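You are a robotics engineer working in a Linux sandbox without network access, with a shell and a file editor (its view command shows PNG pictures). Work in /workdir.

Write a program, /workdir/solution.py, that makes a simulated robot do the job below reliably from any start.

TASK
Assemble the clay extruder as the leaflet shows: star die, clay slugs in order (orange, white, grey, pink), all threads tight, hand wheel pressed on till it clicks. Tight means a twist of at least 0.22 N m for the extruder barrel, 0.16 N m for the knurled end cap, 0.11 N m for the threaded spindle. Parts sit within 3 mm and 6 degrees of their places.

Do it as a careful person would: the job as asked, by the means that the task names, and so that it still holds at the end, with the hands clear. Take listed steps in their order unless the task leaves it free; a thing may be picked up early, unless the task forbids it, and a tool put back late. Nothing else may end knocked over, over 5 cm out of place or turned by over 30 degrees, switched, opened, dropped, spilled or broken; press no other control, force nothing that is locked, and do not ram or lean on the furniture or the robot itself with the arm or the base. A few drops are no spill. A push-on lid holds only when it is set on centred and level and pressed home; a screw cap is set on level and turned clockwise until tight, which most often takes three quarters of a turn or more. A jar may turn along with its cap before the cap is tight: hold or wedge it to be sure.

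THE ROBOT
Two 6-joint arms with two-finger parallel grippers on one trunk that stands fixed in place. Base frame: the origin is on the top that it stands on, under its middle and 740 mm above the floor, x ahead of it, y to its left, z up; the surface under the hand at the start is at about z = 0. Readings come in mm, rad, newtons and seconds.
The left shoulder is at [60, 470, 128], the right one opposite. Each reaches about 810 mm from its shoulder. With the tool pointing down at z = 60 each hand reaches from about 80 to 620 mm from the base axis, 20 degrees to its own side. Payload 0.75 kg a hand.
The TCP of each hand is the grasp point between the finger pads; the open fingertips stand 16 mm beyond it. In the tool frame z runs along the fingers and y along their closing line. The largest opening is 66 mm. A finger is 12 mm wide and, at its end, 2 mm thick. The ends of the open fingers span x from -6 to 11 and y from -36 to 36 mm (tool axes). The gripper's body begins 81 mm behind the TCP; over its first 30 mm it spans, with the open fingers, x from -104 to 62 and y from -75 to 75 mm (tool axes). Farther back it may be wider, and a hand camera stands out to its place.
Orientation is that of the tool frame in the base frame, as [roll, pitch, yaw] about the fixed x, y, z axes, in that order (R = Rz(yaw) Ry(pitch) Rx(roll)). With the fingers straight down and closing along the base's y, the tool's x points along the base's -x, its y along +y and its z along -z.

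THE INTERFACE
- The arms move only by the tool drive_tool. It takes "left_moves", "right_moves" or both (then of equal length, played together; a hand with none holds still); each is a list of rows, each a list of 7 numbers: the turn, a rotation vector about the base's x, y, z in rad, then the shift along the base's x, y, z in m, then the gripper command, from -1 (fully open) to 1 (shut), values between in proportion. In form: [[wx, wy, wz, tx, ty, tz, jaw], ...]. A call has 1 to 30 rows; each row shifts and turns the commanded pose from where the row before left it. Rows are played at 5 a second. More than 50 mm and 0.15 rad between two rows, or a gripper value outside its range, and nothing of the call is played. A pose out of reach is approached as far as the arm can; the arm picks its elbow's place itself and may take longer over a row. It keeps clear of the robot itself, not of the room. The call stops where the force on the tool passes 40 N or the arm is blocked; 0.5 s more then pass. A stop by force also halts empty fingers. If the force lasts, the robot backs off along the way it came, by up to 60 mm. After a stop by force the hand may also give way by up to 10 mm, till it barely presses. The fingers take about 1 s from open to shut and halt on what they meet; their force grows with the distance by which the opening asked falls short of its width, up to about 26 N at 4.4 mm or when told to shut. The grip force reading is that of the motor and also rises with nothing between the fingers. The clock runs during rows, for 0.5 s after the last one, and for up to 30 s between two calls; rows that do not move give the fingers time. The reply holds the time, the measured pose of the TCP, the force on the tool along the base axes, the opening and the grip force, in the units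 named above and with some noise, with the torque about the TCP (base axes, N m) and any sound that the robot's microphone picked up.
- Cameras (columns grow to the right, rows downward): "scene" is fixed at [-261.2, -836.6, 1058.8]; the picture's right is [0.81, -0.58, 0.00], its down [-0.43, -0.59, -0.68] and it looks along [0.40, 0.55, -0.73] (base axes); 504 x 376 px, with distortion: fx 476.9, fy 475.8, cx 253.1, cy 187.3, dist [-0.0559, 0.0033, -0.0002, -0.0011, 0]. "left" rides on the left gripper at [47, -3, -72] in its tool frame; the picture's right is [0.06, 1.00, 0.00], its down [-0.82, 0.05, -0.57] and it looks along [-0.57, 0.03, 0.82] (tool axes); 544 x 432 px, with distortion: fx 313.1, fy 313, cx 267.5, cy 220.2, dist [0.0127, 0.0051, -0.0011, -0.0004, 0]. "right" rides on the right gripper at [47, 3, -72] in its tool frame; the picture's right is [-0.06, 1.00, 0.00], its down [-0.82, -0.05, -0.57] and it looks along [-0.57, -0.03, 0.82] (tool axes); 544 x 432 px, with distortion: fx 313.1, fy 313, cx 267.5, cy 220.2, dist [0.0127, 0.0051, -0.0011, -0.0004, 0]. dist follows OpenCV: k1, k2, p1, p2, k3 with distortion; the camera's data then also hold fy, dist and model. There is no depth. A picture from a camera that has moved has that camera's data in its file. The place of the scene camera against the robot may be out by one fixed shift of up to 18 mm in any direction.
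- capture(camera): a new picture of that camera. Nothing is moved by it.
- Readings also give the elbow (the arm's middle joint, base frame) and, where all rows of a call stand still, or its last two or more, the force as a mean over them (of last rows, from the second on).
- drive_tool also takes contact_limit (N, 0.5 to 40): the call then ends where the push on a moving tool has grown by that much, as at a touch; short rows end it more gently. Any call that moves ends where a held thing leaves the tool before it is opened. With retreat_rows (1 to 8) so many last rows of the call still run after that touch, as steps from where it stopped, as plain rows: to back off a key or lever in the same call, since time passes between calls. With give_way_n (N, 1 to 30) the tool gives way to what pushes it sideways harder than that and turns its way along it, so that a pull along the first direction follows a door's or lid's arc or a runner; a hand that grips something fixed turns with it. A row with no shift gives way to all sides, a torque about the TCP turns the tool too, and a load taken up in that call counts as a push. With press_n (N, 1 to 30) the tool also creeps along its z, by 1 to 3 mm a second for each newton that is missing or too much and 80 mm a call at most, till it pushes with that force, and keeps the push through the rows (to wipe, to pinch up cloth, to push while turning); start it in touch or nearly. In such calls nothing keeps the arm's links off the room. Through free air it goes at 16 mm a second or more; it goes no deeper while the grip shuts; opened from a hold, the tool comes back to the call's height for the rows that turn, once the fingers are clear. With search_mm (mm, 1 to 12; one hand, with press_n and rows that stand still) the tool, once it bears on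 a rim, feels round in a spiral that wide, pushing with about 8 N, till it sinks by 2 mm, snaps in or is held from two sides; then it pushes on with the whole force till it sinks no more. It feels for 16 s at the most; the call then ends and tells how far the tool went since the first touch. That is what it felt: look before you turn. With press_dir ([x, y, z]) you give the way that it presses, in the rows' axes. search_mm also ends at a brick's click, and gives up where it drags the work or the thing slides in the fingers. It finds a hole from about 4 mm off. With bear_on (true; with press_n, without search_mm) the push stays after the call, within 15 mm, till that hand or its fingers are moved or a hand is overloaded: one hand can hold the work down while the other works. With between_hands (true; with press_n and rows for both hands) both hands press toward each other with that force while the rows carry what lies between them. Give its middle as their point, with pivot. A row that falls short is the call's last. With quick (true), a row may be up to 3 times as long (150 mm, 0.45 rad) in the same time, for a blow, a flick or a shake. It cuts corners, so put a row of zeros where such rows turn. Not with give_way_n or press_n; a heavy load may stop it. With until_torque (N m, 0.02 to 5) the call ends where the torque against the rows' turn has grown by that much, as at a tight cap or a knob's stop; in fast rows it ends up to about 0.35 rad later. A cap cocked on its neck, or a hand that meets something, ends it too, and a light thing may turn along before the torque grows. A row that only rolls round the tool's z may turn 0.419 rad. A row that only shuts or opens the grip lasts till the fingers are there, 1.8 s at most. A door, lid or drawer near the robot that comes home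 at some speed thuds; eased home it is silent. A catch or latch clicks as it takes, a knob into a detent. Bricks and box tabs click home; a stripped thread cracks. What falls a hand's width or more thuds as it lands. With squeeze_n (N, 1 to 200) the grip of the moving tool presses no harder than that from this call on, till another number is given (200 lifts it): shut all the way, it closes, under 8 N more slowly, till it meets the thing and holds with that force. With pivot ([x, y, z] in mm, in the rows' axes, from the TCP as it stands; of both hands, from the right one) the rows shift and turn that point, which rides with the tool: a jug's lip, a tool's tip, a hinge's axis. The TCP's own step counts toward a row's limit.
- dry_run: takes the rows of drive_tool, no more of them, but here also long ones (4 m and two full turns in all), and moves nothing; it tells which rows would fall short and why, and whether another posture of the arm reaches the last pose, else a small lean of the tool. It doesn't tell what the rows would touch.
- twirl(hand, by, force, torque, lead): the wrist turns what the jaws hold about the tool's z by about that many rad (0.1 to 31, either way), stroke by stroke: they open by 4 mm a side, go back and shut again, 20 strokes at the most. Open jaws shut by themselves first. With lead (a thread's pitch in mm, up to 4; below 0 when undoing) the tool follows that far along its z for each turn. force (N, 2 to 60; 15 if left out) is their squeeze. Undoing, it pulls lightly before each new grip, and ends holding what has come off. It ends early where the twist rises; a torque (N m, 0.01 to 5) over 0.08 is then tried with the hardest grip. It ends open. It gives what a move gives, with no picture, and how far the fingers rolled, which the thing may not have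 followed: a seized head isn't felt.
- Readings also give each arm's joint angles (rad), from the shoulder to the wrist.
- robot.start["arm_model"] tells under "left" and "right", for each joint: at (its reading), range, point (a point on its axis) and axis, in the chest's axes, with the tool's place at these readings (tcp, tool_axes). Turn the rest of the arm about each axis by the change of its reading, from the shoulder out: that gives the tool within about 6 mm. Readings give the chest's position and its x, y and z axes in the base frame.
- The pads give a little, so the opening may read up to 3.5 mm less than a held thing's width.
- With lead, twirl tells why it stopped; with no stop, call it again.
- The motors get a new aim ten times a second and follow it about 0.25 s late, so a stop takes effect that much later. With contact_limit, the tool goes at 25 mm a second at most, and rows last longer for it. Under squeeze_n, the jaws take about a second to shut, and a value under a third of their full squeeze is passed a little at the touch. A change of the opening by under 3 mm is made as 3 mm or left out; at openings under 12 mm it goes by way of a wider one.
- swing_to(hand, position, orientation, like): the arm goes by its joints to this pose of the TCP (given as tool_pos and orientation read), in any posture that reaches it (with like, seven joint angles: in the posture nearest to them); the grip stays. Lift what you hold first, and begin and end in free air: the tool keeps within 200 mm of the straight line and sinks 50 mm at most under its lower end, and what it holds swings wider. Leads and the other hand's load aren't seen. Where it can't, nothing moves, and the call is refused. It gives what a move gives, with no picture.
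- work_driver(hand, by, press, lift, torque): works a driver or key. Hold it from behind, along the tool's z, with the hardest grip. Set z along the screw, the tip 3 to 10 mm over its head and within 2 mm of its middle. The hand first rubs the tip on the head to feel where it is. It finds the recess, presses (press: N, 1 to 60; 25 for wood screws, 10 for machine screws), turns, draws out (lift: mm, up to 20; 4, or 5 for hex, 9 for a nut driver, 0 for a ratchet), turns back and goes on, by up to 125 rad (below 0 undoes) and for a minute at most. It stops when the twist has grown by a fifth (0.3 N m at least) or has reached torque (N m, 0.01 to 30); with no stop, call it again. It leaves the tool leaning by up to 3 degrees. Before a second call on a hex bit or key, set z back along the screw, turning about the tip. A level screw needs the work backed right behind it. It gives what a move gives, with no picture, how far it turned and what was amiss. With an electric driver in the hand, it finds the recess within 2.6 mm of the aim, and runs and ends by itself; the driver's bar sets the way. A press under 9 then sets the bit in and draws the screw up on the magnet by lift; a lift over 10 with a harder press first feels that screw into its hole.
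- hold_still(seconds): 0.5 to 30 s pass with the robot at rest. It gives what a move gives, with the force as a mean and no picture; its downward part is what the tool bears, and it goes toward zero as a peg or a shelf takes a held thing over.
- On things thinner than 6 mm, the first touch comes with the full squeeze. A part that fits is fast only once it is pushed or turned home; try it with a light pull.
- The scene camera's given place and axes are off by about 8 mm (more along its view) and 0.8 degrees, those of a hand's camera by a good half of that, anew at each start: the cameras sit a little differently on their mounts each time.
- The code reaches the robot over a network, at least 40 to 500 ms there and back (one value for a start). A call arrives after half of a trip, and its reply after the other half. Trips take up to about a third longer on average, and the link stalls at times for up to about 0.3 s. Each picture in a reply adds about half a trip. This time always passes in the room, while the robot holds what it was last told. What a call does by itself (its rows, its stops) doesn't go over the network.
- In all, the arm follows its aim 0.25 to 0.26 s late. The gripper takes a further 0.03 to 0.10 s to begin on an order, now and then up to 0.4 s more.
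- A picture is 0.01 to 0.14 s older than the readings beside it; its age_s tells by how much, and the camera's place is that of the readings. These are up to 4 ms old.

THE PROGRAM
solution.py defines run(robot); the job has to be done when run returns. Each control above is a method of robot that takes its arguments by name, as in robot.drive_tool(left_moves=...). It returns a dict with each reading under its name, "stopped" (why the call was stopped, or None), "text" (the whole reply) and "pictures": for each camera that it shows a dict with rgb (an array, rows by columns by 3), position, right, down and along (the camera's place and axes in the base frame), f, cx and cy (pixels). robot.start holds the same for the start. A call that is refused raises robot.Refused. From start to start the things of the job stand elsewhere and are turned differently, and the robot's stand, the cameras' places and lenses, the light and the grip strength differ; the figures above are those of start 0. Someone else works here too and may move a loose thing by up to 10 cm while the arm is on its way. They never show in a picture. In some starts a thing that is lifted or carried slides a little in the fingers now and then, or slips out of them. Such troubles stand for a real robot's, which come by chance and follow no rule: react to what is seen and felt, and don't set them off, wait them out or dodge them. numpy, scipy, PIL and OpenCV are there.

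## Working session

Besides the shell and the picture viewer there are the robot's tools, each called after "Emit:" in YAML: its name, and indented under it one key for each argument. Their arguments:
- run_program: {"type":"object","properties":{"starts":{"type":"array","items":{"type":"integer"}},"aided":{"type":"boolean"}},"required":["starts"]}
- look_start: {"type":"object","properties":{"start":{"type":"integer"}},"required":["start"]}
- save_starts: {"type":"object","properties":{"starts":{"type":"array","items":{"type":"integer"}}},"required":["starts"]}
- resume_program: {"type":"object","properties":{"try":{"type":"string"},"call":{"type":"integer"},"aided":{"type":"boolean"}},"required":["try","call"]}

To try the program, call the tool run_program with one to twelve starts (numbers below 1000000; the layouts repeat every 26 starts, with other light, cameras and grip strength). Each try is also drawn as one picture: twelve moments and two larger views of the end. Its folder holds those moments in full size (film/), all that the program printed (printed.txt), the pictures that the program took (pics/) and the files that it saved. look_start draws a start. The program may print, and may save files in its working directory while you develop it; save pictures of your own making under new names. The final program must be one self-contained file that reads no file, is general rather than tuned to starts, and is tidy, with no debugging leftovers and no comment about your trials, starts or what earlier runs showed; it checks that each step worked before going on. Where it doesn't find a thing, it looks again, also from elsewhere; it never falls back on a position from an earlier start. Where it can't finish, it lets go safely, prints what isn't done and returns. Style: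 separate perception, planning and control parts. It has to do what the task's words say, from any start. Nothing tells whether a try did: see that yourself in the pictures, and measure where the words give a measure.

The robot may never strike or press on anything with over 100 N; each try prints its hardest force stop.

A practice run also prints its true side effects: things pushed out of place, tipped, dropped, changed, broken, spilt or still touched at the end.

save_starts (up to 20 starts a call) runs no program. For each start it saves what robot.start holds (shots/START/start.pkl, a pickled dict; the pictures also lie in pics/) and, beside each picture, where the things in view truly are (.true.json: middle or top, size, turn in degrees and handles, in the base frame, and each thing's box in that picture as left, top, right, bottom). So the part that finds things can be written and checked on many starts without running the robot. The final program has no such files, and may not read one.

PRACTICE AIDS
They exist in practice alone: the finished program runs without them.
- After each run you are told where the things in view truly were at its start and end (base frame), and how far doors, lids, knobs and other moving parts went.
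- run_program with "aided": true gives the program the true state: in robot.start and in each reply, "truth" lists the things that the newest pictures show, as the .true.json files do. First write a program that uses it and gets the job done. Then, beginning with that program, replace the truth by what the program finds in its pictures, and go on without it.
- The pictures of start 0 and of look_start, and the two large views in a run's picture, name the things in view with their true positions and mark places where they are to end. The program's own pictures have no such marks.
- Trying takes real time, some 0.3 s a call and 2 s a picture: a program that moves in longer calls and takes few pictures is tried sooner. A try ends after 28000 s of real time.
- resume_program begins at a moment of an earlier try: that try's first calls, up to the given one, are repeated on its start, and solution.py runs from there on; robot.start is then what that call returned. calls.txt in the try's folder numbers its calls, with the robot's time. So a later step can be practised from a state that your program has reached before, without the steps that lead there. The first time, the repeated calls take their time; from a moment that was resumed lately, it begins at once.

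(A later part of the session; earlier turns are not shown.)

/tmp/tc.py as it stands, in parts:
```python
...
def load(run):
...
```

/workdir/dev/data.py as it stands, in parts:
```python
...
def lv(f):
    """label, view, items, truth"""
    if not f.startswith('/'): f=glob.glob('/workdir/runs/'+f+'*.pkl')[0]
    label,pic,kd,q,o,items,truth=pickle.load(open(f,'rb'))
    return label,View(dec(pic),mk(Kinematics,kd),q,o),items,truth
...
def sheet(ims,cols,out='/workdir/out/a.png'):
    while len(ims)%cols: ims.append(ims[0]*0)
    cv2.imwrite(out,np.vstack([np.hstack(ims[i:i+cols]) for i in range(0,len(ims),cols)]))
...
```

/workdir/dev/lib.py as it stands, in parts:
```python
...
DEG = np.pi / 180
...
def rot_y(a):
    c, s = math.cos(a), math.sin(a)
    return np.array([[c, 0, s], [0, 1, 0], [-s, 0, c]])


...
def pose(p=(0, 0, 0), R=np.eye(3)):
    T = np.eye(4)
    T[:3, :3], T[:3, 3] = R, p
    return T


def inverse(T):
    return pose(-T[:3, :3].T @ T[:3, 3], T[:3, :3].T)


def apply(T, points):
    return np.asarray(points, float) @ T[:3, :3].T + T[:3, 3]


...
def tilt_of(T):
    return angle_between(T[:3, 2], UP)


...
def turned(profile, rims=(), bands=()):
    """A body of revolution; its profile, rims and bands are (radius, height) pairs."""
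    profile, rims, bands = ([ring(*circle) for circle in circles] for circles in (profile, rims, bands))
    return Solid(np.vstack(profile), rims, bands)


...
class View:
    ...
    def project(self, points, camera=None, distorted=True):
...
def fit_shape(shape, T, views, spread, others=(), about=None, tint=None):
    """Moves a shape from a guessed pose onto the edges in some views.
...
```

View /workdir/out/a.png

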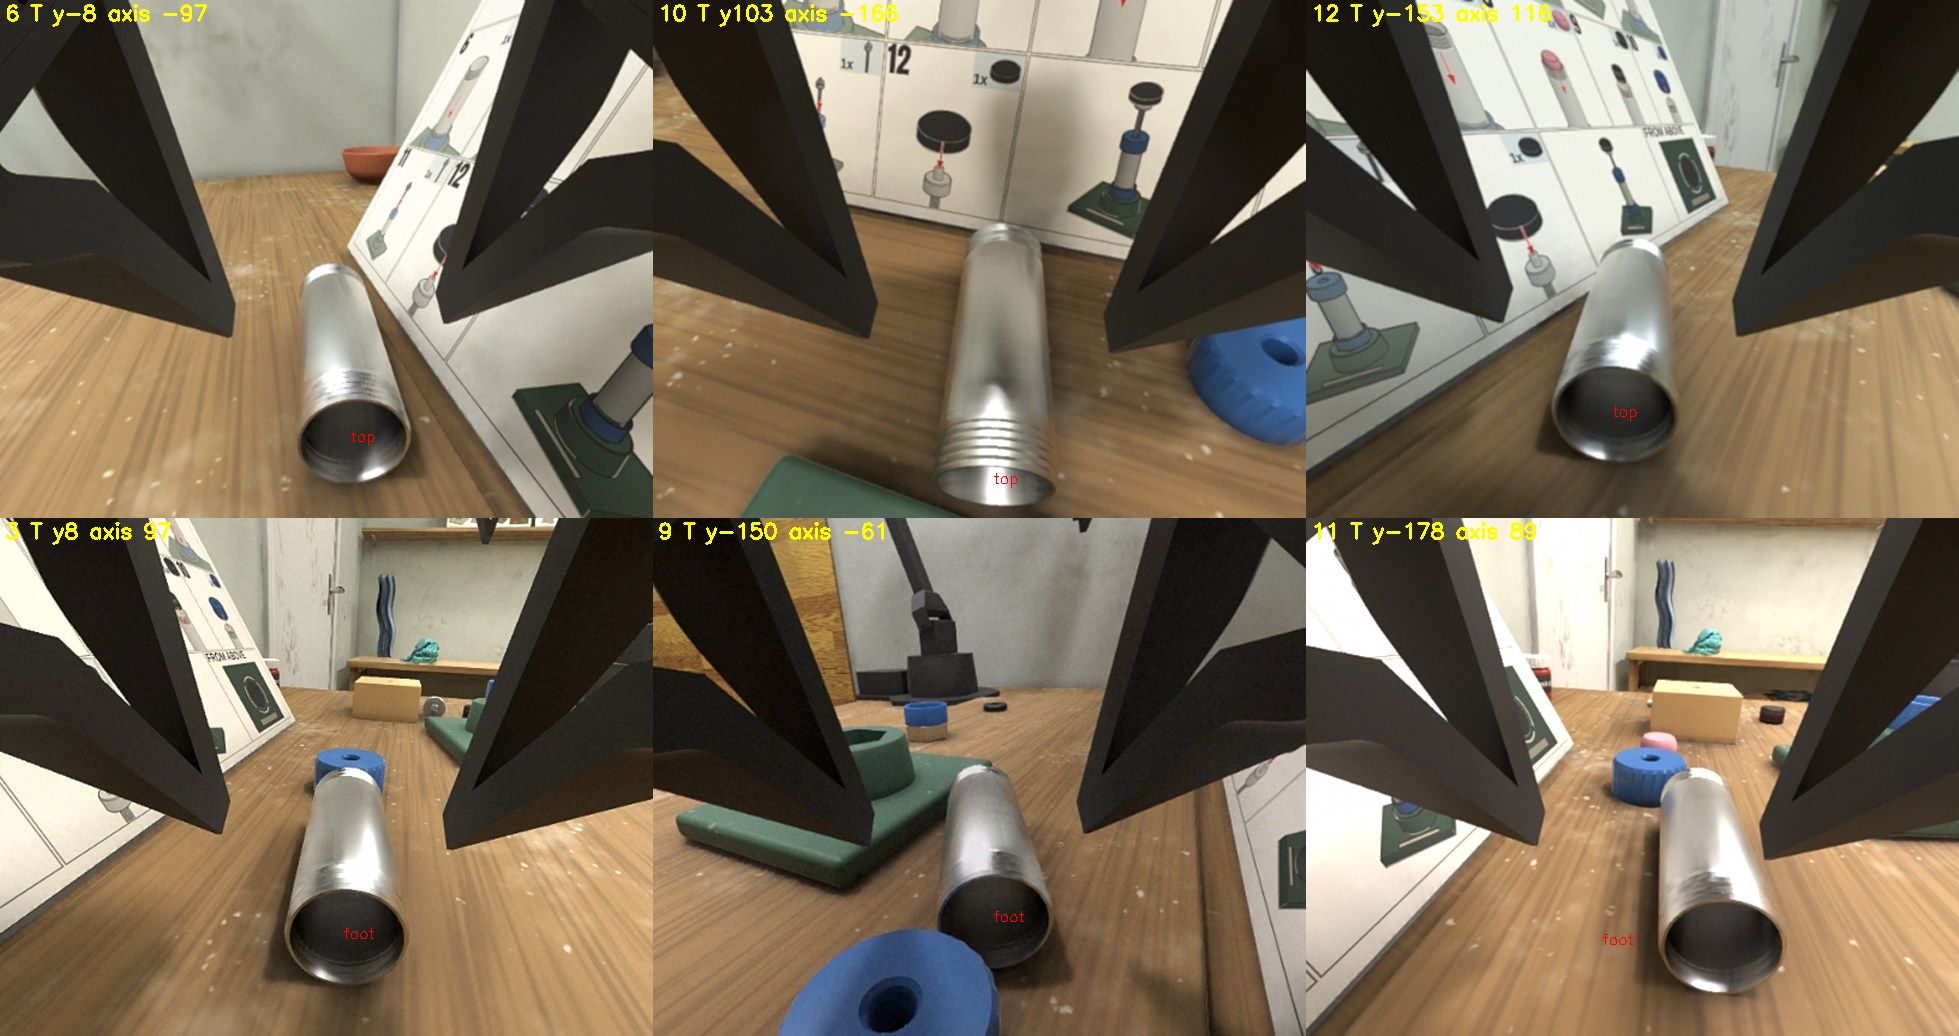

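```bash
cd /workdir/dev; cat > t14.py <<'EOF'
from data import *
rows=[]
for f in sorted(glob.glob('/workdir/runs/03[69]_start*/v*_barrel.pkl')):
    if 'hover' not in f and 'held' not in f: continue
    label,v,items,truth=lv(f); T=items[0][1]; t=truth['barrel']
    if abs(t['tilt']-90)>8 or abs(tilt_of(T)/DEG-90)>10: continue
    a=np.radians(t['yaw']-90); ax=np.array([np.cos(a),np.sin(a),0])
    if T[:3,2]@ax<0: T=T@pose([0,0,95],rot_y(np.pi))
    e=apply(inverse(T),v.eye); ph=math.atan2(e[1],e[0])
    ang=[math.degrees(math.atan2(math.hypot(e[0],e[1])-17,abs(e[2]-z))) for z in (5,90)]
    if max(ang)<50: continue
    z,p=np.meshgrid(np.arange(-8,103,0.125),ph+np.linspace(-0.5,0.5,70))
    im=cv2.remap(v.rgb[...,::-1].copy(),v.project(apply(T,np.stack([17*np.cos(p),17*np.sin(p),z],-1))).astype(np.float32),None,cv2.INTER_CUBIC)
    cv2.putText(im,'%s %s %d %d'%(f[14:25],label,*ang),(300,20),0,0.5,(0,0,255),1)
    for k in range(0,96,5): cv2.line(im,((k+8)*8,62),((k+8)*8,70),(0,0,255),1)
    rows.append(im)
print(len(rows)); sheet(rows[:24],2)
EOF
python3 t14.py
```

```text
12
```

View /workdir/out/a.png

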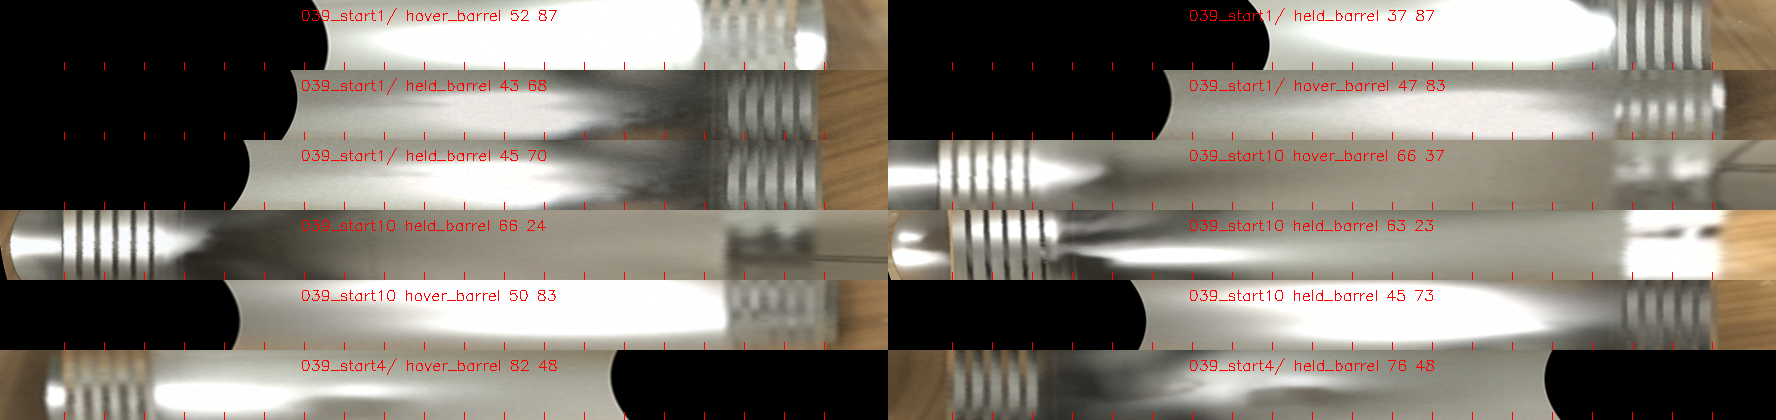

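```bash
cd /workdir/dev; cat > t14.py <<'EOF'
from data import *
ims=[]
for s in (6,10,12,3,4,5,7,8,9,11):
  for f in sorted(glob.glob('/workdir/runs/039_start%d/v*gauge_barrel.pkl'%s))[1:3]:
    label,v,items,truth=lv(f); T=items[0][1]; t=truth['barrel']
    T,_=fit_shape([turned([(16.55,94),(16.55,95)],rims=[(15.3,95)])],T,[v],(1,1,1,0,0,0))
    e=apply(inverse(T),v.eye); ph=math.atan2(e[1],e[0])
    p,z=np.meshgrid(ph+np.linspace(-0.4,0.4,90),np.arange(99,76,-0.05))
    im=cv2.remap(v.rgb[...,::-1].copy(),v.project(apply(T,np.stack([17*np.cos(p),17*np.sin(p),z],-1))).astype(np.float32),None,cv2.INTER_CUBIC)
    im=cv2.normalize(im,None,-60,330,cv2.NORM_MINMAX)
    cv2.putText(im,'%d t%d'%(s,t['tilt']),(3,20),0,0.5,(0,0,255),1)
    ims.append(im)
sheet(ims,20)
EOF
python3 t14.py
```

```text
(no output)
```

View /workdir/out/a.png

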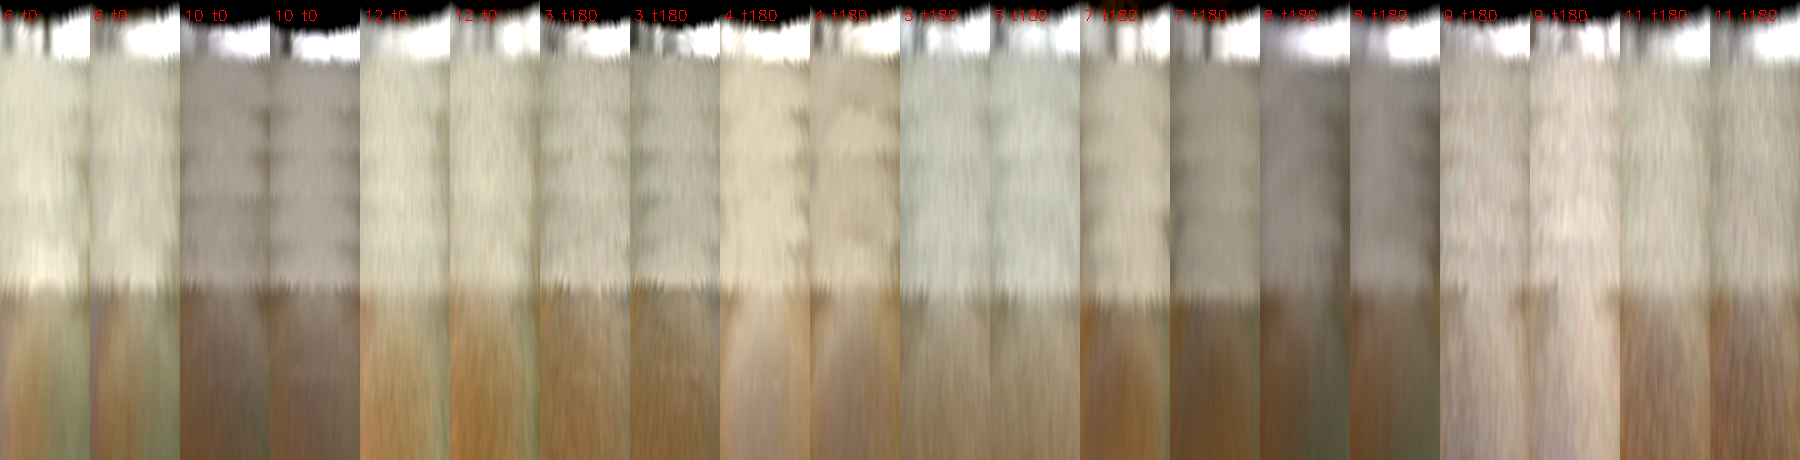

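```bash
cd /workdir/dev; for s in 1 3 4 5 6 7 8 9 10 11 12; do grep -E "rests|gauge barrel" ../runs/039_start$s/log.txt | head -2 | sed -E 's/([0-9]\.[0-9]{2})[0-9]+/\1/g; s/tool.*//; s/T\[.*(t[0-9]+).*/\1/' | tr '\n' ' '; echo; done; for s in 3 8 10 11; do echo == $s; grep -E "^slide|hover stand|  push|eased|STOPPED|MOVED stand" ../runs/039_start$s/log.txt | sed -E 's/([0-9]\.[0-9]{2})[0-9]+/\1/g; s/ op [0-9.]+//; s/\.0\b//g; s/ +/ /g' | cut -c1-170; done
```

```text
  rests -0.87    gauge barrel [1.5  0.09 1.43] was 6.5 0.42 t180 
  rests -0.57    gauge barrel [0.59 0.49 1.48] was 6.5 0.43 t180 
  rests -1.85    gauge barrel [ 0.77  0.23 -0.29] was 6.5 0.51 t180 
  rests -0.11    gauge barrel [ 0.98  0.88 -0.03] was 6.5 0.71 t180 
  rests 6.47    gauge barrel [0.71 0.09 6.13] was 6.5 0.66 t0 
  rests -0.87    gauge barrel [ 0.49 -0.95  1.65] was 6.5 0.44 t180 
  rests -0.15    gauge barrel [ 1.6  -0.41  1.25] was 6.5 0.46 t180 
  rests -1.45    gauge barrel [-0.09  0.18 -1.  ] was 6.5 0.65 t180 
  rests 6.12    gauge barrel [ 0.41 -0.14  5.84] was 6.5 0.63 t0 
  rests -0.11    gauge barrel [ 0.93 -0.48  0.08] was 6.5 0.64 t180 
  rests 3.85    gauge barrel [ 0.32 -0.2   5.69] was 6.5 0.57 t0 
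== 3
slide [348.25 -1.22 10.46] [ 310. -160. 10.46] ['pink slug', 'orange slug']
slide [348.25 -1.22 10.46] [ 310. -160. 10.46] ['orange slug']
slide [348.25 -1.22 10.46] [ 310. -160. 10.46] []
hover stand right [348.7 1.8 118. ] tilt 1.6 yaw 76.2 seen [349.2 -1.6 12. ] tilt 0 yaw 90.2 moved [ 0.94 -0.35 1.56] q 0.68 T[351, 0, 31] y-90 t0 [9, 53]
 push 174.23 tool [339.8 -21.2 59.1] tilt 1.7 yaw 77.2 F [6.9, 14.1, -1.2] M [0.03, -0.03, -0.03] [0.44 1.6 ]
 TRUTH MOVED stand [349, -4, 31] 0 -> [342, -25, 31] 0 calls 70 71
 push 154.04 tool [331.3 -43.9 63.1] tilt 1.1 yaw 77.3 F [4.4, 15.2, -1.3] M [0.15, -0.08, 0.03] [0.4 1.02]
 TRUTH MOVED stand [342, -25, 31] 0 -> [337, -47, 31] 0 calls 71 72
 push 129.95 tool [326.9 -66.7 64.9] tilt 0.9 yaw 77.1 F [2.9, 18.6, 0.1] M [0.13, -0.1, -0.03] [-0.03 0.85]
 TRUTH MOVED stand [337, -47, 31] 0 -> [334, -71, 31] 0 calls 72 73
 push 106.80 tool [324.2 -91.4 64.6] tilt 1.3 yaw 77.2 F [1.5, 19.8, 5.4] M [0.18, 0, 0.03] [0.7 1.09]
 TRUTH MOVED stand [334, -71, 31] 0 -> [330, -97, 31] 0 calls 73 74
 push 82.11 tool [ 322.6 -117.3 64.4] tilt 1 yaw 76.9 F [2.6, 19.6, 10.8] M [0.1, 0.05, 0.07] [0.64 0.78]
 TRUTH MOVED stand [330, -97, 31] 0 -> [327, -123, 31] 0 calls 74 75
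 push 56.56 tool [ 320. -143.6 64.8] tilt 1.1 yaw 75.7 F [3.7, 22.8, 11.9] M [0.13, -0.05, 0.07] [0.74 0.87]
 TRUTH MOVED stand [327, -123, 31] 0 -> [324, -145, 31] 0 calls 75 76
 push 30.35 tool [ 315.4 -165.7 64.8] tilt 2 yaw 76.7 F [7.1, 26.7, 16.1] M [0.19, -0.18, 0.08] [1.5 1.37]
 #77 drive_tool {} STOPPED stopped in row 4 (right hand): the force on the tool passed its limit at 40 N (the readings are from after the stop); the commanded pose is now
== 8
slide [293.19 0.17 9.14] [ 220. -100. 9.14] ['barrel']
slide [293.19 0.17 9.14] [ 220. -100. 9.14] []
hover stand right [293.5 -0.7 107.6] tilt 0.3 yaw 84 seen [294.5 1. 9.3] tilt 0 yaw 91.9 moved [1.33 0.82 0.18] q 0.57 T[301, 0, 31] y-90 t0 [9, 53]
 push 132.61 tool [283.4 -18.6 58.2] tilt 2.1 yaw 83.4 F [8.8, 14.6, -1.8] M [-0.01, 0.04, 0.03] [0.93 1.91]
 TRUTH MOVED stand [297, -6, 31] 0 -> [284, -25, 31] 0 calls 56 57
 push 113.74 tool [268.5 -39.7 60.9] tilt 1.1 yaw 83.4 F [9.6, 13.8, -1] M [0.16, -0.04, 0.01] [0.64 0.83]
 TRUTH MOVED stand [284, -25, 31] 0 -> [270, -45, 31] 0 calls 57 58
 push 87.82 tool [252.9 -60. 62.7] tilt 1.2 yaw 83.6 F [10.7, 15.1, 3.7] M [-0.01, -0.02, 0.01] [0.7 0.98]
 TRUTH MOVED stand [270, -45, 31] 0 -> [255, -64, 31] 0 calls 58 59
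 push 62.26 tool [237.2 -78.5 63.3] tilt 1.5 yaw 83.6 F [13.3, 16.1, 7.4] M [-0.03, -0.03, 0] [0.59 1.38]
 TRUTH MOVED stand [255, -64, 31] 0 -> [237, -83, 31] 0 calls 59 60
 push 38.11 tool [219.4 -97.6 63.3] tilt 1.5 yaw 83.9 F [12.5, 16.6, 13.5] M [0.08, 0.06, 0.07] [0.45 1.38]
 push 12.18 tool [ 217.1 -100.6 63.2] tilt 1.8 yaw 84 F [15.7, 23.2, 17.7] M [0.17, 0.03, 0.07] [0.8 1.66]
 #62 drive_tool {} STOPPED stopped in row 4 (right hand): the force on the tool passed its limit at 42 N (the readings are from after the stop); the commanded pose is now
== 10
slide [348.98 -0.46 10.21] [ 290. -130. 10.21] ['barrel']
slide [348.98 -0.46 10.21] [ 290. -130. 10.21] []
hover stand right [345.2 -0.9 108.1] tilt 0.3 yaw 95.9 seen [349.8 2. 9.2] tilt 0 yaw 90.2 moved [ 0.86 2.42 -1.02] q 0.66 T[351, 0, 31] y-90 t0 [9, 53]
 push 155.23 tool [340.5 -16.9 56.3] tilt 1.7 yaw 95.3 F [9, 14.7, -0.2] M [-0.02, 0.01, -0.04] [0.75 1.48]
 TRUTH MOVED stand [348, -4, 31] 0 -> [335, -29, 31] 0 calls 58 59
 push 133.30 tool [326.1 -41.6 58. ] tilt 0.3 yaw 96.4 F [7.6, 16.9, -0.7] M [-0.03, -0.02, -0.02] [0.03 0.3 ]
 TRUTH MOVED stand [335, -29, 31] 0 -> [323, -53, 31] 0 calls 59 60
 push 104.89 tool [314.9 -66.5 59.3] tilt 0.5 yaw 95.9 F [6.8, 16, 1.1] M [0, 0.03, 0.02] [0.02 0.47]
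 TRUTH MOVED stand [323, -53, 31] 0 -> [314, -76, 31] 0 calls 60 61
 push 77.55 tool [305.4 -90.3 60.5] tilt 0.9 yaw 95.7 F [6.4, 18.5, 2.5] M [-0.02, 0.04, -0.03] [0.33 0.79]
 TRUTH MOVED stand [314, -76, 31] 0 -> [305, -100, 31] 0 calls 61 62
 push 51.92 tool [ 296.8 -115.7 61.2] tilt 1.3 yaw 95.5 F [7.5, 19.1, 6.1] M [0.06, 0.09, -0.07] [0.6 1.1]
 TRUTH MOVED stand [305, -100, 31] 0 -> [297, -120, 31] 0 calls 62 63
 push 25.30 tool [ 289.5 -135.5 61.6] tilt 1 yaw 95.5 F [7.2, 20.8, 9.2] M [0.03, 0.06, -0.06] [0.71 0.71]
 push 4.22 tool [ 289.5 -135.6 61.6] tilt 1.1 yaw 95.5 F [8.3, 17.3, 23.3] M [-0.02, 0.04, -0.01] [0.7 0.82]
 push 4.13 tool [ 289.4 -135.7 61.6] tilt 1.1 yaw 95.5 F [10.2, 18.3, 29.2] M [-0.09, 0.05, 0.02] [0.7 0.82]
 #66 drive_tool {} STOPPED stopped in row 3 (right hand): the force on the tool passed its limit at 41 N (the readings are from after the stop); the commanded pose is now
 #375 drive_tool {} STOPPED stopped in row 6 (left hand): the held thing left the tool; the commanded pose is now the measured one
 #600 drive_tool {} STOPPED stopped in row 6 (right hand): the held thing left the tool; the commanded pose is now the measured one
== 11
slide [344.93 62.15 8.73] [ 300. -150. 8.73] ['holder', 'white slug']
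slide [344.93 62.15 8.73] [ 300. -150. 8.73] ['white slug']
slide [344.93 62.15 8.73] [ 300. -150. 8.73] []
hover stand left [344.6 63.4 106.1] tilt 0.9 yaw 77.9 seen [345.4 61.6 8.4] tilt 0 yaw 0.7 moved [ 0.45 -0.57 -0.29] q 0.66 T[345, 63, 31] y0 t0 [9, 53]
 push 65.20 tool [343.9 48.8 53.3] tilt 2.9 yaw 79 F [-7.8, 20.7, 6.8] M [-0.08, 0.07, -0.24] [-1.21 2.62]
 TRUTH MOVED stand [345, 63, 31] 0 -> [349, 43, 31] 0 calls 69 70
 push 53.39 tool [349.4 27.4 53.5] tilt 0.7 yaw 79.6 F [-6.9, 21.6, 5.8] M [0, 0.07, -0.02] [0.6 0.37]
 TRUTH MOVED stand [349, 43, 31] 0 -> [348, 21, 31] 0 calls 70 71
 push 33.63 tool [347.8 5. 54.5] tilt 0.8 yaw 79.3 F [-0.8, 21.5, 4.6] M [-0.03, -0.06, 0.01] [ 0.73 -0.24]
 TRUTH MOVED stand [348, 21, 31] 0 -> [347, 17, 31] 0 calls 71 72
 push 11.31 tool [346.9 1.2 54.9] tilt 0.8 yaw 79.3 F [5.1, 18.9, 4.2] M [0.03, 0.05, -0.05] [ 0.7 -0.35]
 TRUTH MOVED stand [347, 17, 31] 0 -> [343, 14, 31] 0 calls 72 73
 push 7.42 tool [339.8 -2.2 56.9] tilt 0.5 yaw 78.9 F [8.2, 12, -1.9] M [-0.03, -0.02, -0.05] [ 0.45 -0.12]
 TRUTH MOVED stand [343, 14, 31] 0 -> [335, 17, 31] 0 calls 73 74
 eased tool [317.2 11. 62.9] tilt 3.6 yaw 74.7 F [13, -11.2, 1.2] M [-0.04, -0.08, 0.11] [ 0.28 -3.61]
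slide [334.24 16.38 8.24] [ 300. -150. 8.24] []
hover stand right [336. 13.6 109.3] tilt 0.3 yaw 78.5 seen [335.2 19.7 8.6] tilt 0 yaw 176.5 moved [0.95 3.3 0.32] q 0.63 T[334, 18, 31] y-5 t0 [9, 53]
 push 181.21 tool [326.3 -1.7 53.5] tilt 0.9 yaw 78.7 F [6.5, 15, -0.6] M [-0.03, 0.02, -0.11] [0.21 0.85]
 TRUTH MOVED stand [328, 8, 31] 0 -> [321, -14, 31] 0 calls 89 90
 push 159.18 tool [318.8 -25.8 57.2] tilt 0.6 yaw 79.1 F [5.5, 16, -2.4] M [0.04, -0.08, -0.1] [0.15 0.63]
 TRUTH MOVED stand [321, -14, 31] 0 -> [316, -38, 31] 0 calls 90 91
 push 134.00 tool [315.4 -51.7 59.6] tilt 0.9 yaw 79 F [3.9, 17.2, -0.8] M [0.02, 0.05, -0.12] [-0. 0.88]
 TRUTH MOVED stand [316, -38, 31] 0 -> [313, -62, 31] 0 calls 91 92
 push 107.97 tool [313.2 -77. 59.9] tilt 0.9 yaw 78.4 F [2.3, 18.3, 2.2] M [0.13, -0.01, -0.13] [0.49 0.77]
 TRUTH MOVED stand [313, -62, 31] 0 -> [310, -88, 31] 0 calls 92 93
 push 82.77 tool [ 311.1 -103.8 60.4] tilt 0.6 yaw 79 F [3.2, 19.3, 4.2] M [0.18, 0.08, -0.06] [0.54 0.36]
 TRUTH MOVED stand [310, -88, 31] 0 -> [307, -115, 31] 0 calls 93 94
 push 56.05 tool [ 308. -130.8 60.8] tilt 0.9 yaw 77.8 F [3.5, 19.1, 7.3] M [0.13, 0.05, -0.01] [0.48 0.78]
 TRUTH MOVED stand [307, -115, 31] 0 -> [303, -140, 31] 0 calls 94 95
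 push 28.94 tool [ 303.2 -155.8 61.1] tilt 1.5 yaw 78.5 F [4.4, 20.8, 12.1] M [0.11, -0.06, -0.04] [1.15 0.95]
 eased tool [ 304.9 -149. 52.9] tilt 4.8 yaw 77.3 F [-7.8, -5.5, 17] M [0.07, 0.04, 0.05] [-2.66 -3.95]
```

```bash
cd /workdir; python3 - <<'EOF'
import json,glob,numpy as np
for s in range(26):
    T={}
    for f in glob.glob('shots/%d/**/*.true.json'%s,recursive=True):
        d=json.load(open(f)); d=d if isinstance(d,list) else d['things']
        for t in d: T[t['name']]=t
    c=np.array(T['cast extruder stand']['centre']); sp=T.get('threaded spindle'); b=T.get('spindle block')
    print(s,c[:2],int(np.hypot(c[0]-60,c[1]+470)),int(np.hypot(c[0]-60,c[1]-470)),'sp',sp and (sp['centre'][:2],sp['yaw'],sp['tilt']),'bl',b and b['centre'][:2],end=' | ' if s%2==0 else '\n')
EOF
cd dev; grep -vE "settle|fits|push" ../runs/039_start1/log.txt | grep -A42 "DONE put the star" | sed -E 's/([0-9]\.[0-9]{2})[0-9]+/\1/g; s/\.0\b//g; s/ +/ /g' | cut -c1-210
```

```text
0 [ 300. -148.] 401 662 sp ([397.0, -413.0], -68.0, 84) bl [389.0, -305.0] | 1 [351.   0.] 552 552 sp ([374.0, -240.0], -100.0, 83) bl [441.0, -270.0]
2 [442. -42.] 573 638 sp ([386.0, -322.0], 82.0, 83) bl [441.0, -270.0] | 3 [351.   0.] 552 552 sp ([379.0, -306.0], -92.0, 83) bl [441.0, -270.0]
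4 [292. -84.] 450 600 sp ([310.0, -429.0], -93.0, 83) bl [391.0, -320.0] | 5 [351. -50.] 510 595 sp ([528.0, -297.0], 40.0, 90) bl [441.0, -320.0]
6 [384.  -4.] 567 574 sp ([440.0, -376.0], -26.0, 83) bl [441.0, -270.0] | 7 [351.   0.] 552 552 sp ([534.0, -265.0], 18.0, 77) bl [441.0, -270.0]
8 [301.   0.] 528 528 sp ([319.0, -285.0], 116.0, 83) bl [391.0, -270.0] | 9 [301.   0.] 528 528 sp ([362.0, -374.0], -156.0, 83) bl [391.0, -270.0]
10 [351.   0.] 552 552 sp ([533.0, -277.0], 59.0, 77) bl [441.0, -270.0] | 11 [345.  63.] 604 496 sp ([450.0, -354.0], -34.0, 83) bl [441.0, -270.0]
12 [374.   8.] 571 558 sp ([390.0, -363.0], -54.0, 83) bl [441.0, -270.0] | 13 [351. -50.] 510 595 sp ([508.0, -288.0], -103.0, 83) bl [441.0, -320.0]
14 [351.   0.] 552 552 sp ([375.0, -397.0], -119.0, 84) bl [441.0, -270.0] | 15 [362.  61.] 610 508 sp ([379.0, -319.0], -67.0, 83) bl [441.0, -270.0]
16 [355. 166.] 701 423 sp ([487.0, -359.0], -47.0, 83) bl [441.0, -270.0] | 17 [351.   0.] 552 552 sp ([437.0, -372.0], -158.0, 83) bl [441.0, -270.0]
18 [356. -40.] 522 589 sp ([416.0, -438.0], 101.0, 83) bl [449.0, -343.0] | 19 [351.   0.] 552 552 sp ([400.0, -379.0], 141.0, 83) bl [441.0, -270.0]
20 [351.   0.] 552 552 sp ([567.0, -228.0], -122.0, 90) bl [441.0, -270.0] | 21 [360.  19.] 573 541 sp ([521.0, -260.0], 17.0, 77) bl [427.0, -265.0]
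22 [ 370. -120.] 467 666 sp ([387.0, -372.0], 15.0, 83) bl [441.0, -270.0] | 23 [350. -10.] 543 560 sp ([510.0, -276.0], -121.0, 83) bl [436.0, -281.0]
24 [346. -17.] 535 564 sp ([384.0, -409.0], -18.0, 83) bl [441.0, -285.0] | 25 [367.  21.] 579 543 sp ([435.0, -368.0], 68.0, 83) bl [441.0, -270.0]
DONE put the star die in
hover barrel right [148. 81.3 141.6] tilt 0.2 yaw -96.1 seen [150.3 79.2 0.9] tilt 0 yaw 84 moved [0.51 0.11 1.03] q 0.64 T[155, 79, 48] y-61 t180 [0, 95] old
 gripped 33.3 24 held [ 0.7 -0.4 84.8] tilt 0.1 yaw 179.9 T[155, 79, 48] y-61 t180 [0, 95]
 in hand [ 0.3 0.5 82.8] tilt 0.5 yaw 179.7 [ 0. -0.01 -1. ] 0.49 opening 33.3 at [152.1 79.9 47.4] tilt 0.1 yaw 84.2 T[157, 80, 94] y-61 t180 [46, 141]
set down barrel standing [ 450. -400. 9.] tilt 0 yaw 15.3 [ 450.6 -399.7 91.8] tilt 0.5 yaw -165
 in hand [ 0.3 0.7 82.9] tilt 0.6 yaw 179.7 [ 0.01 -0.01 -1. ] 0.46 opening 33.3 at [ 449.4 -399.2 44.3] tilt 0.8 yaw 15.2 T[455, -399, 93] y-127 t179 [45, 141]
hover barrel right [ 450.7 -398.7 149.5] tilt 0.1 yaw -164.2 seen [ 449.7 -400.5 8.9] tilt 0 yaw 15.3 moved [-0.16 -0.34 -0.11] q 0.66 T[456, -400, 57] y-127 t180 [9, 104]
 gripped 33.3 24.7 held [ 1.7 0.8 86.5] tilt 0.1 yaw -179.8 T[456, -401, 57] y-126 t180 [9, 104]
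 in hand [ 0.2 0.2 87. ] tilt 0.5 yaw -179.8 [ 0.01 0. -1. ] 0.41 opening 33.3 at [ 447.1 -402.3 48. ] tilt 0.7 yaw 15.1 T[453, -402, 98] y-126 t180 [50, 145]
 #254 drive_tool {} STOPPED stopped in row 7 (right hand): the held thing left the tool; the commanded pose is now the measured one
 #254 HEARD thud
TROUBLE screw the barrel tight the barrel slipped out of the right hand 
FOUND shift [-5.1 -0.41 -0. ] stand q0.50 ; block q0.91 ; cap q0.84 ; orange slug q0.74 ; pink slug q0.83 ; wheel q1.23 ; square die q0.98 ; piston q1.04 ; white slug q0.66 ; grey slug q0.53 ; barrel q0.60 ; sp
relay barrel tool [ 481.6 -468.8 22.5] tilt 38.5 yaw 86.6 held [52.1 0. 39.4] tilt 55 yaw 180 58
hover barrel right [ 478.8 -505.6 62.5] tilt 38.8 yaw 86.2 seen [ 483.5 -404.2 29.9] tilt 82.4 yaw 86 moved [-2.21 -0.55 5.8 ] q 0.73 T[488, -451, 24] y-4 t80 [-4, 53]
 gripped 32.7 26.1 held [52.7 -0.3 39.6] tilt 55 yaw -179.8 T[487, -451, 24] y-4 t80 [-5, 53]
 in hand [53.9 0.2 37. ] tilt 58.2 yaw -179.6 [-0.85 -0.01 -0.53] 0.48 opening 32.7 at [ 481.1 -403.8 73.4] tilt 79.1 yaw 93 T[485, -450, 66] y-4 t80 [37, 94]
set down barrel lying [ 474. -339. 26.1] tilt 90 yaw 149.6 [ 441.1 -395.5 29.1] tilt 31.8 yaw 60.1
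 in hand [53.9 -0. 37.3] tilt 57 yaw -179.4 [-0.84 -0. -0.54] 0.46 opening 32.7 at [ 475.9 -339.4 60.5] tilt 89 yaw -89.2 T[459, -380, 62] y-29 t91 [40, 84]
relay barrel tool [ 440.9 -395.3 28.5] tilt 35 yaw 59.6 held [52.1 0. 39.4] tilt 55 yaw 180 58
hover barrel right [ 425.4 -422.7 74.1] tilt 34.9 yaw 59.9 seen [ 474.1 -339.1 24.6] tilt 89.7 yaw -126.2 moved [ 0.14 -0.19 -1.48] q 0.66 T[456, -380, 26] y-30 t90 [5, 47]
 gripped 32.7 23.5 held [51.2 0.6 39.7] tilt 54.7 yaw 179.8 T[457, -380, 26] y-30 t90 [5, 47]
 in hand [47.8 -1.5 41.5] tilt 54.9 yaw 178.8 [-0.82 0.03 -0.58] 0.47 opening 32.7 at [ 470.2 -338.7 63.1] tilt 89.4 yaw -126.3 T[454, -379, 68] y-30 t90 [47, 89]
set down barrel standing [ 450. -400. 9.] tilt 0 yaw 121.4 [ 453.4 -405.5 72. ] tilt 54.9 yaw -61.4
 in hand [51.6 -0. 40. ] tilt 55.4 yaw 179.1 [-0.82 -0. -0.57] 0.66 opening 32.7 at [ 451.8 -404.7 36.5] tilt 2.2 yaw 121.7 T[458, -403, 86] y-134 t178 [38, 134]
hover barrel right [ 452.2 -399.4 153.8] tilt 0 yaw -166.6 seen [ 449.9 -398.7 8.9] tilt 0 yaw 13.4 moved [-0.6 0.57 -0.12] q 0.63 T[456, -399, 57] y-134 t180 [9, 104]
 gripped 33.6 24.9 held [ 0.8 -0.4 85.5] tilt 0.2 yaw -179.8 T[456, -398, 57] y-134 t180 [9, 104]
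 #325 drive_tool {} STOPPED stopped in row 6 (right hand): the held thing left the tool; the commanded pose is now the measured one
TROUBLE screw the barrel tight the barrel slipped out of the right hand 
FOUND shift [-5.61 -0.23 -0. ] stand q0.50 ; block q1.02 ; cap q0.87 ; orange slug q0.69 ; pink slug q0.85 ; wheel q1.23 ; square die q0.94 ; piston q1.09 ; white slug q0.65 ; grey slug q0.62 ; barrel q0.53 ; s
hover barrel right [ 451.1 -397.4 145.5] tilt 0.8 yaw -168.3 seen [ 448.8 -398.8 8.9] tilt 0 yaw 12 moved [-0.41 -0.06 -0.01] q 0.60 T[455, -399, 57] y-128 t180 [9, 104]
 gripped 32.7 23.8 held [ 1.6 0.8 86.5] tilt 0.2 yaw -179.8 T[455, -401, 57] y-126 t180 [9, 104]
 in hand [ 0.8 0.4 86.2] tilt 0.3 yaw -179.3 [ 0. -0.01 -1. ] 0.45 opening 32.7 at [ 446.3 -401.2 50. ] tilt 1.1 yaw 11.5 T[453, -401, 98] y-126 t179 [51, 146]
 in hand [ 1.8 0.3 91.1] tilt 0.8 yaw -179.2 [-0.01 -0. -1. ] 0.62 opening 32.7 at [246.2 -67.7 93.7] tilt 0.4 yaw 59.7 T[251, -67, 141] y-75 t180 [93, 189]
 aim holder [284.9 -95. 37. ] tilt 0 yaw 89.6 moved [ 1.04 -1.5 -1.17] 0.73 T[290, -95, 55] y-90 t0 [37, 72]
TROUBLE screw the barrel tight the barrel has slid in the fingers 
 in hand [ 1.8 0.2 91.1] tilt 0.8 yaw -179.1 [-0.01 -0. -1. ] 0.63 opening 32.7 at [246.2 -67.7 93.7] tilt 0.4 yaw 59.6 T[252, -67, 141] y-75 t180 [93, 189]
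set down barrel standing [ 450. -400. 9.] tilt 0 yaw 14.1 [ 450.6 -399.8 100.1] tilt 0.8 yaw -165
 in hand [ 2. 0.3 91.1] tilt 0.9 yaw -179 [-0.01 -0. -1. ] 0.47 opening 32.7 at [ 452.7 -399. 41.5] tilt 0.4 yaw 13.8 T[458, -399, 90] y-121 t179 [42, 137]
FOUND shift [-5.02 -0.43 -0. ] stand q0.50 ; block q1.10 ; cap q0.91 ; orange slug q0.74 ; pink slug q0.84 ; wheel q1.17 ; square die q0.99 ; piston q1.02 ; white slug q0.66 ; grey slug q0.58 ; barrel q0.62 ; s
hover barrel right [ 450.8 -397.9 145.1] tilt 0.6 yaw -168.3 seen [ 449.3 -398.5 9. ] tilt 0 yaw 12 moved [-0.33 -0.18 -0.03] q 0.58 T[456, -398, 57] y-120 t180 [9, 104]
 gripped 32.7 25.5 held [ 2. 0.1 85.8] tilt 0.4 yaw -179.7 T[456, -400, 57] y-122 t180 [9, 104]
 in hand [ 0.7 0.4 85.1] tilt 0.4 yaw -179.5 [-0.01 -0. -1. ] 0.47 opening 32.7 at [ 447.9 -399.2 49.5] tilt 1.3 yaw 11.8 T[455, -399, 98] y-122 t179 [50, 146]
```

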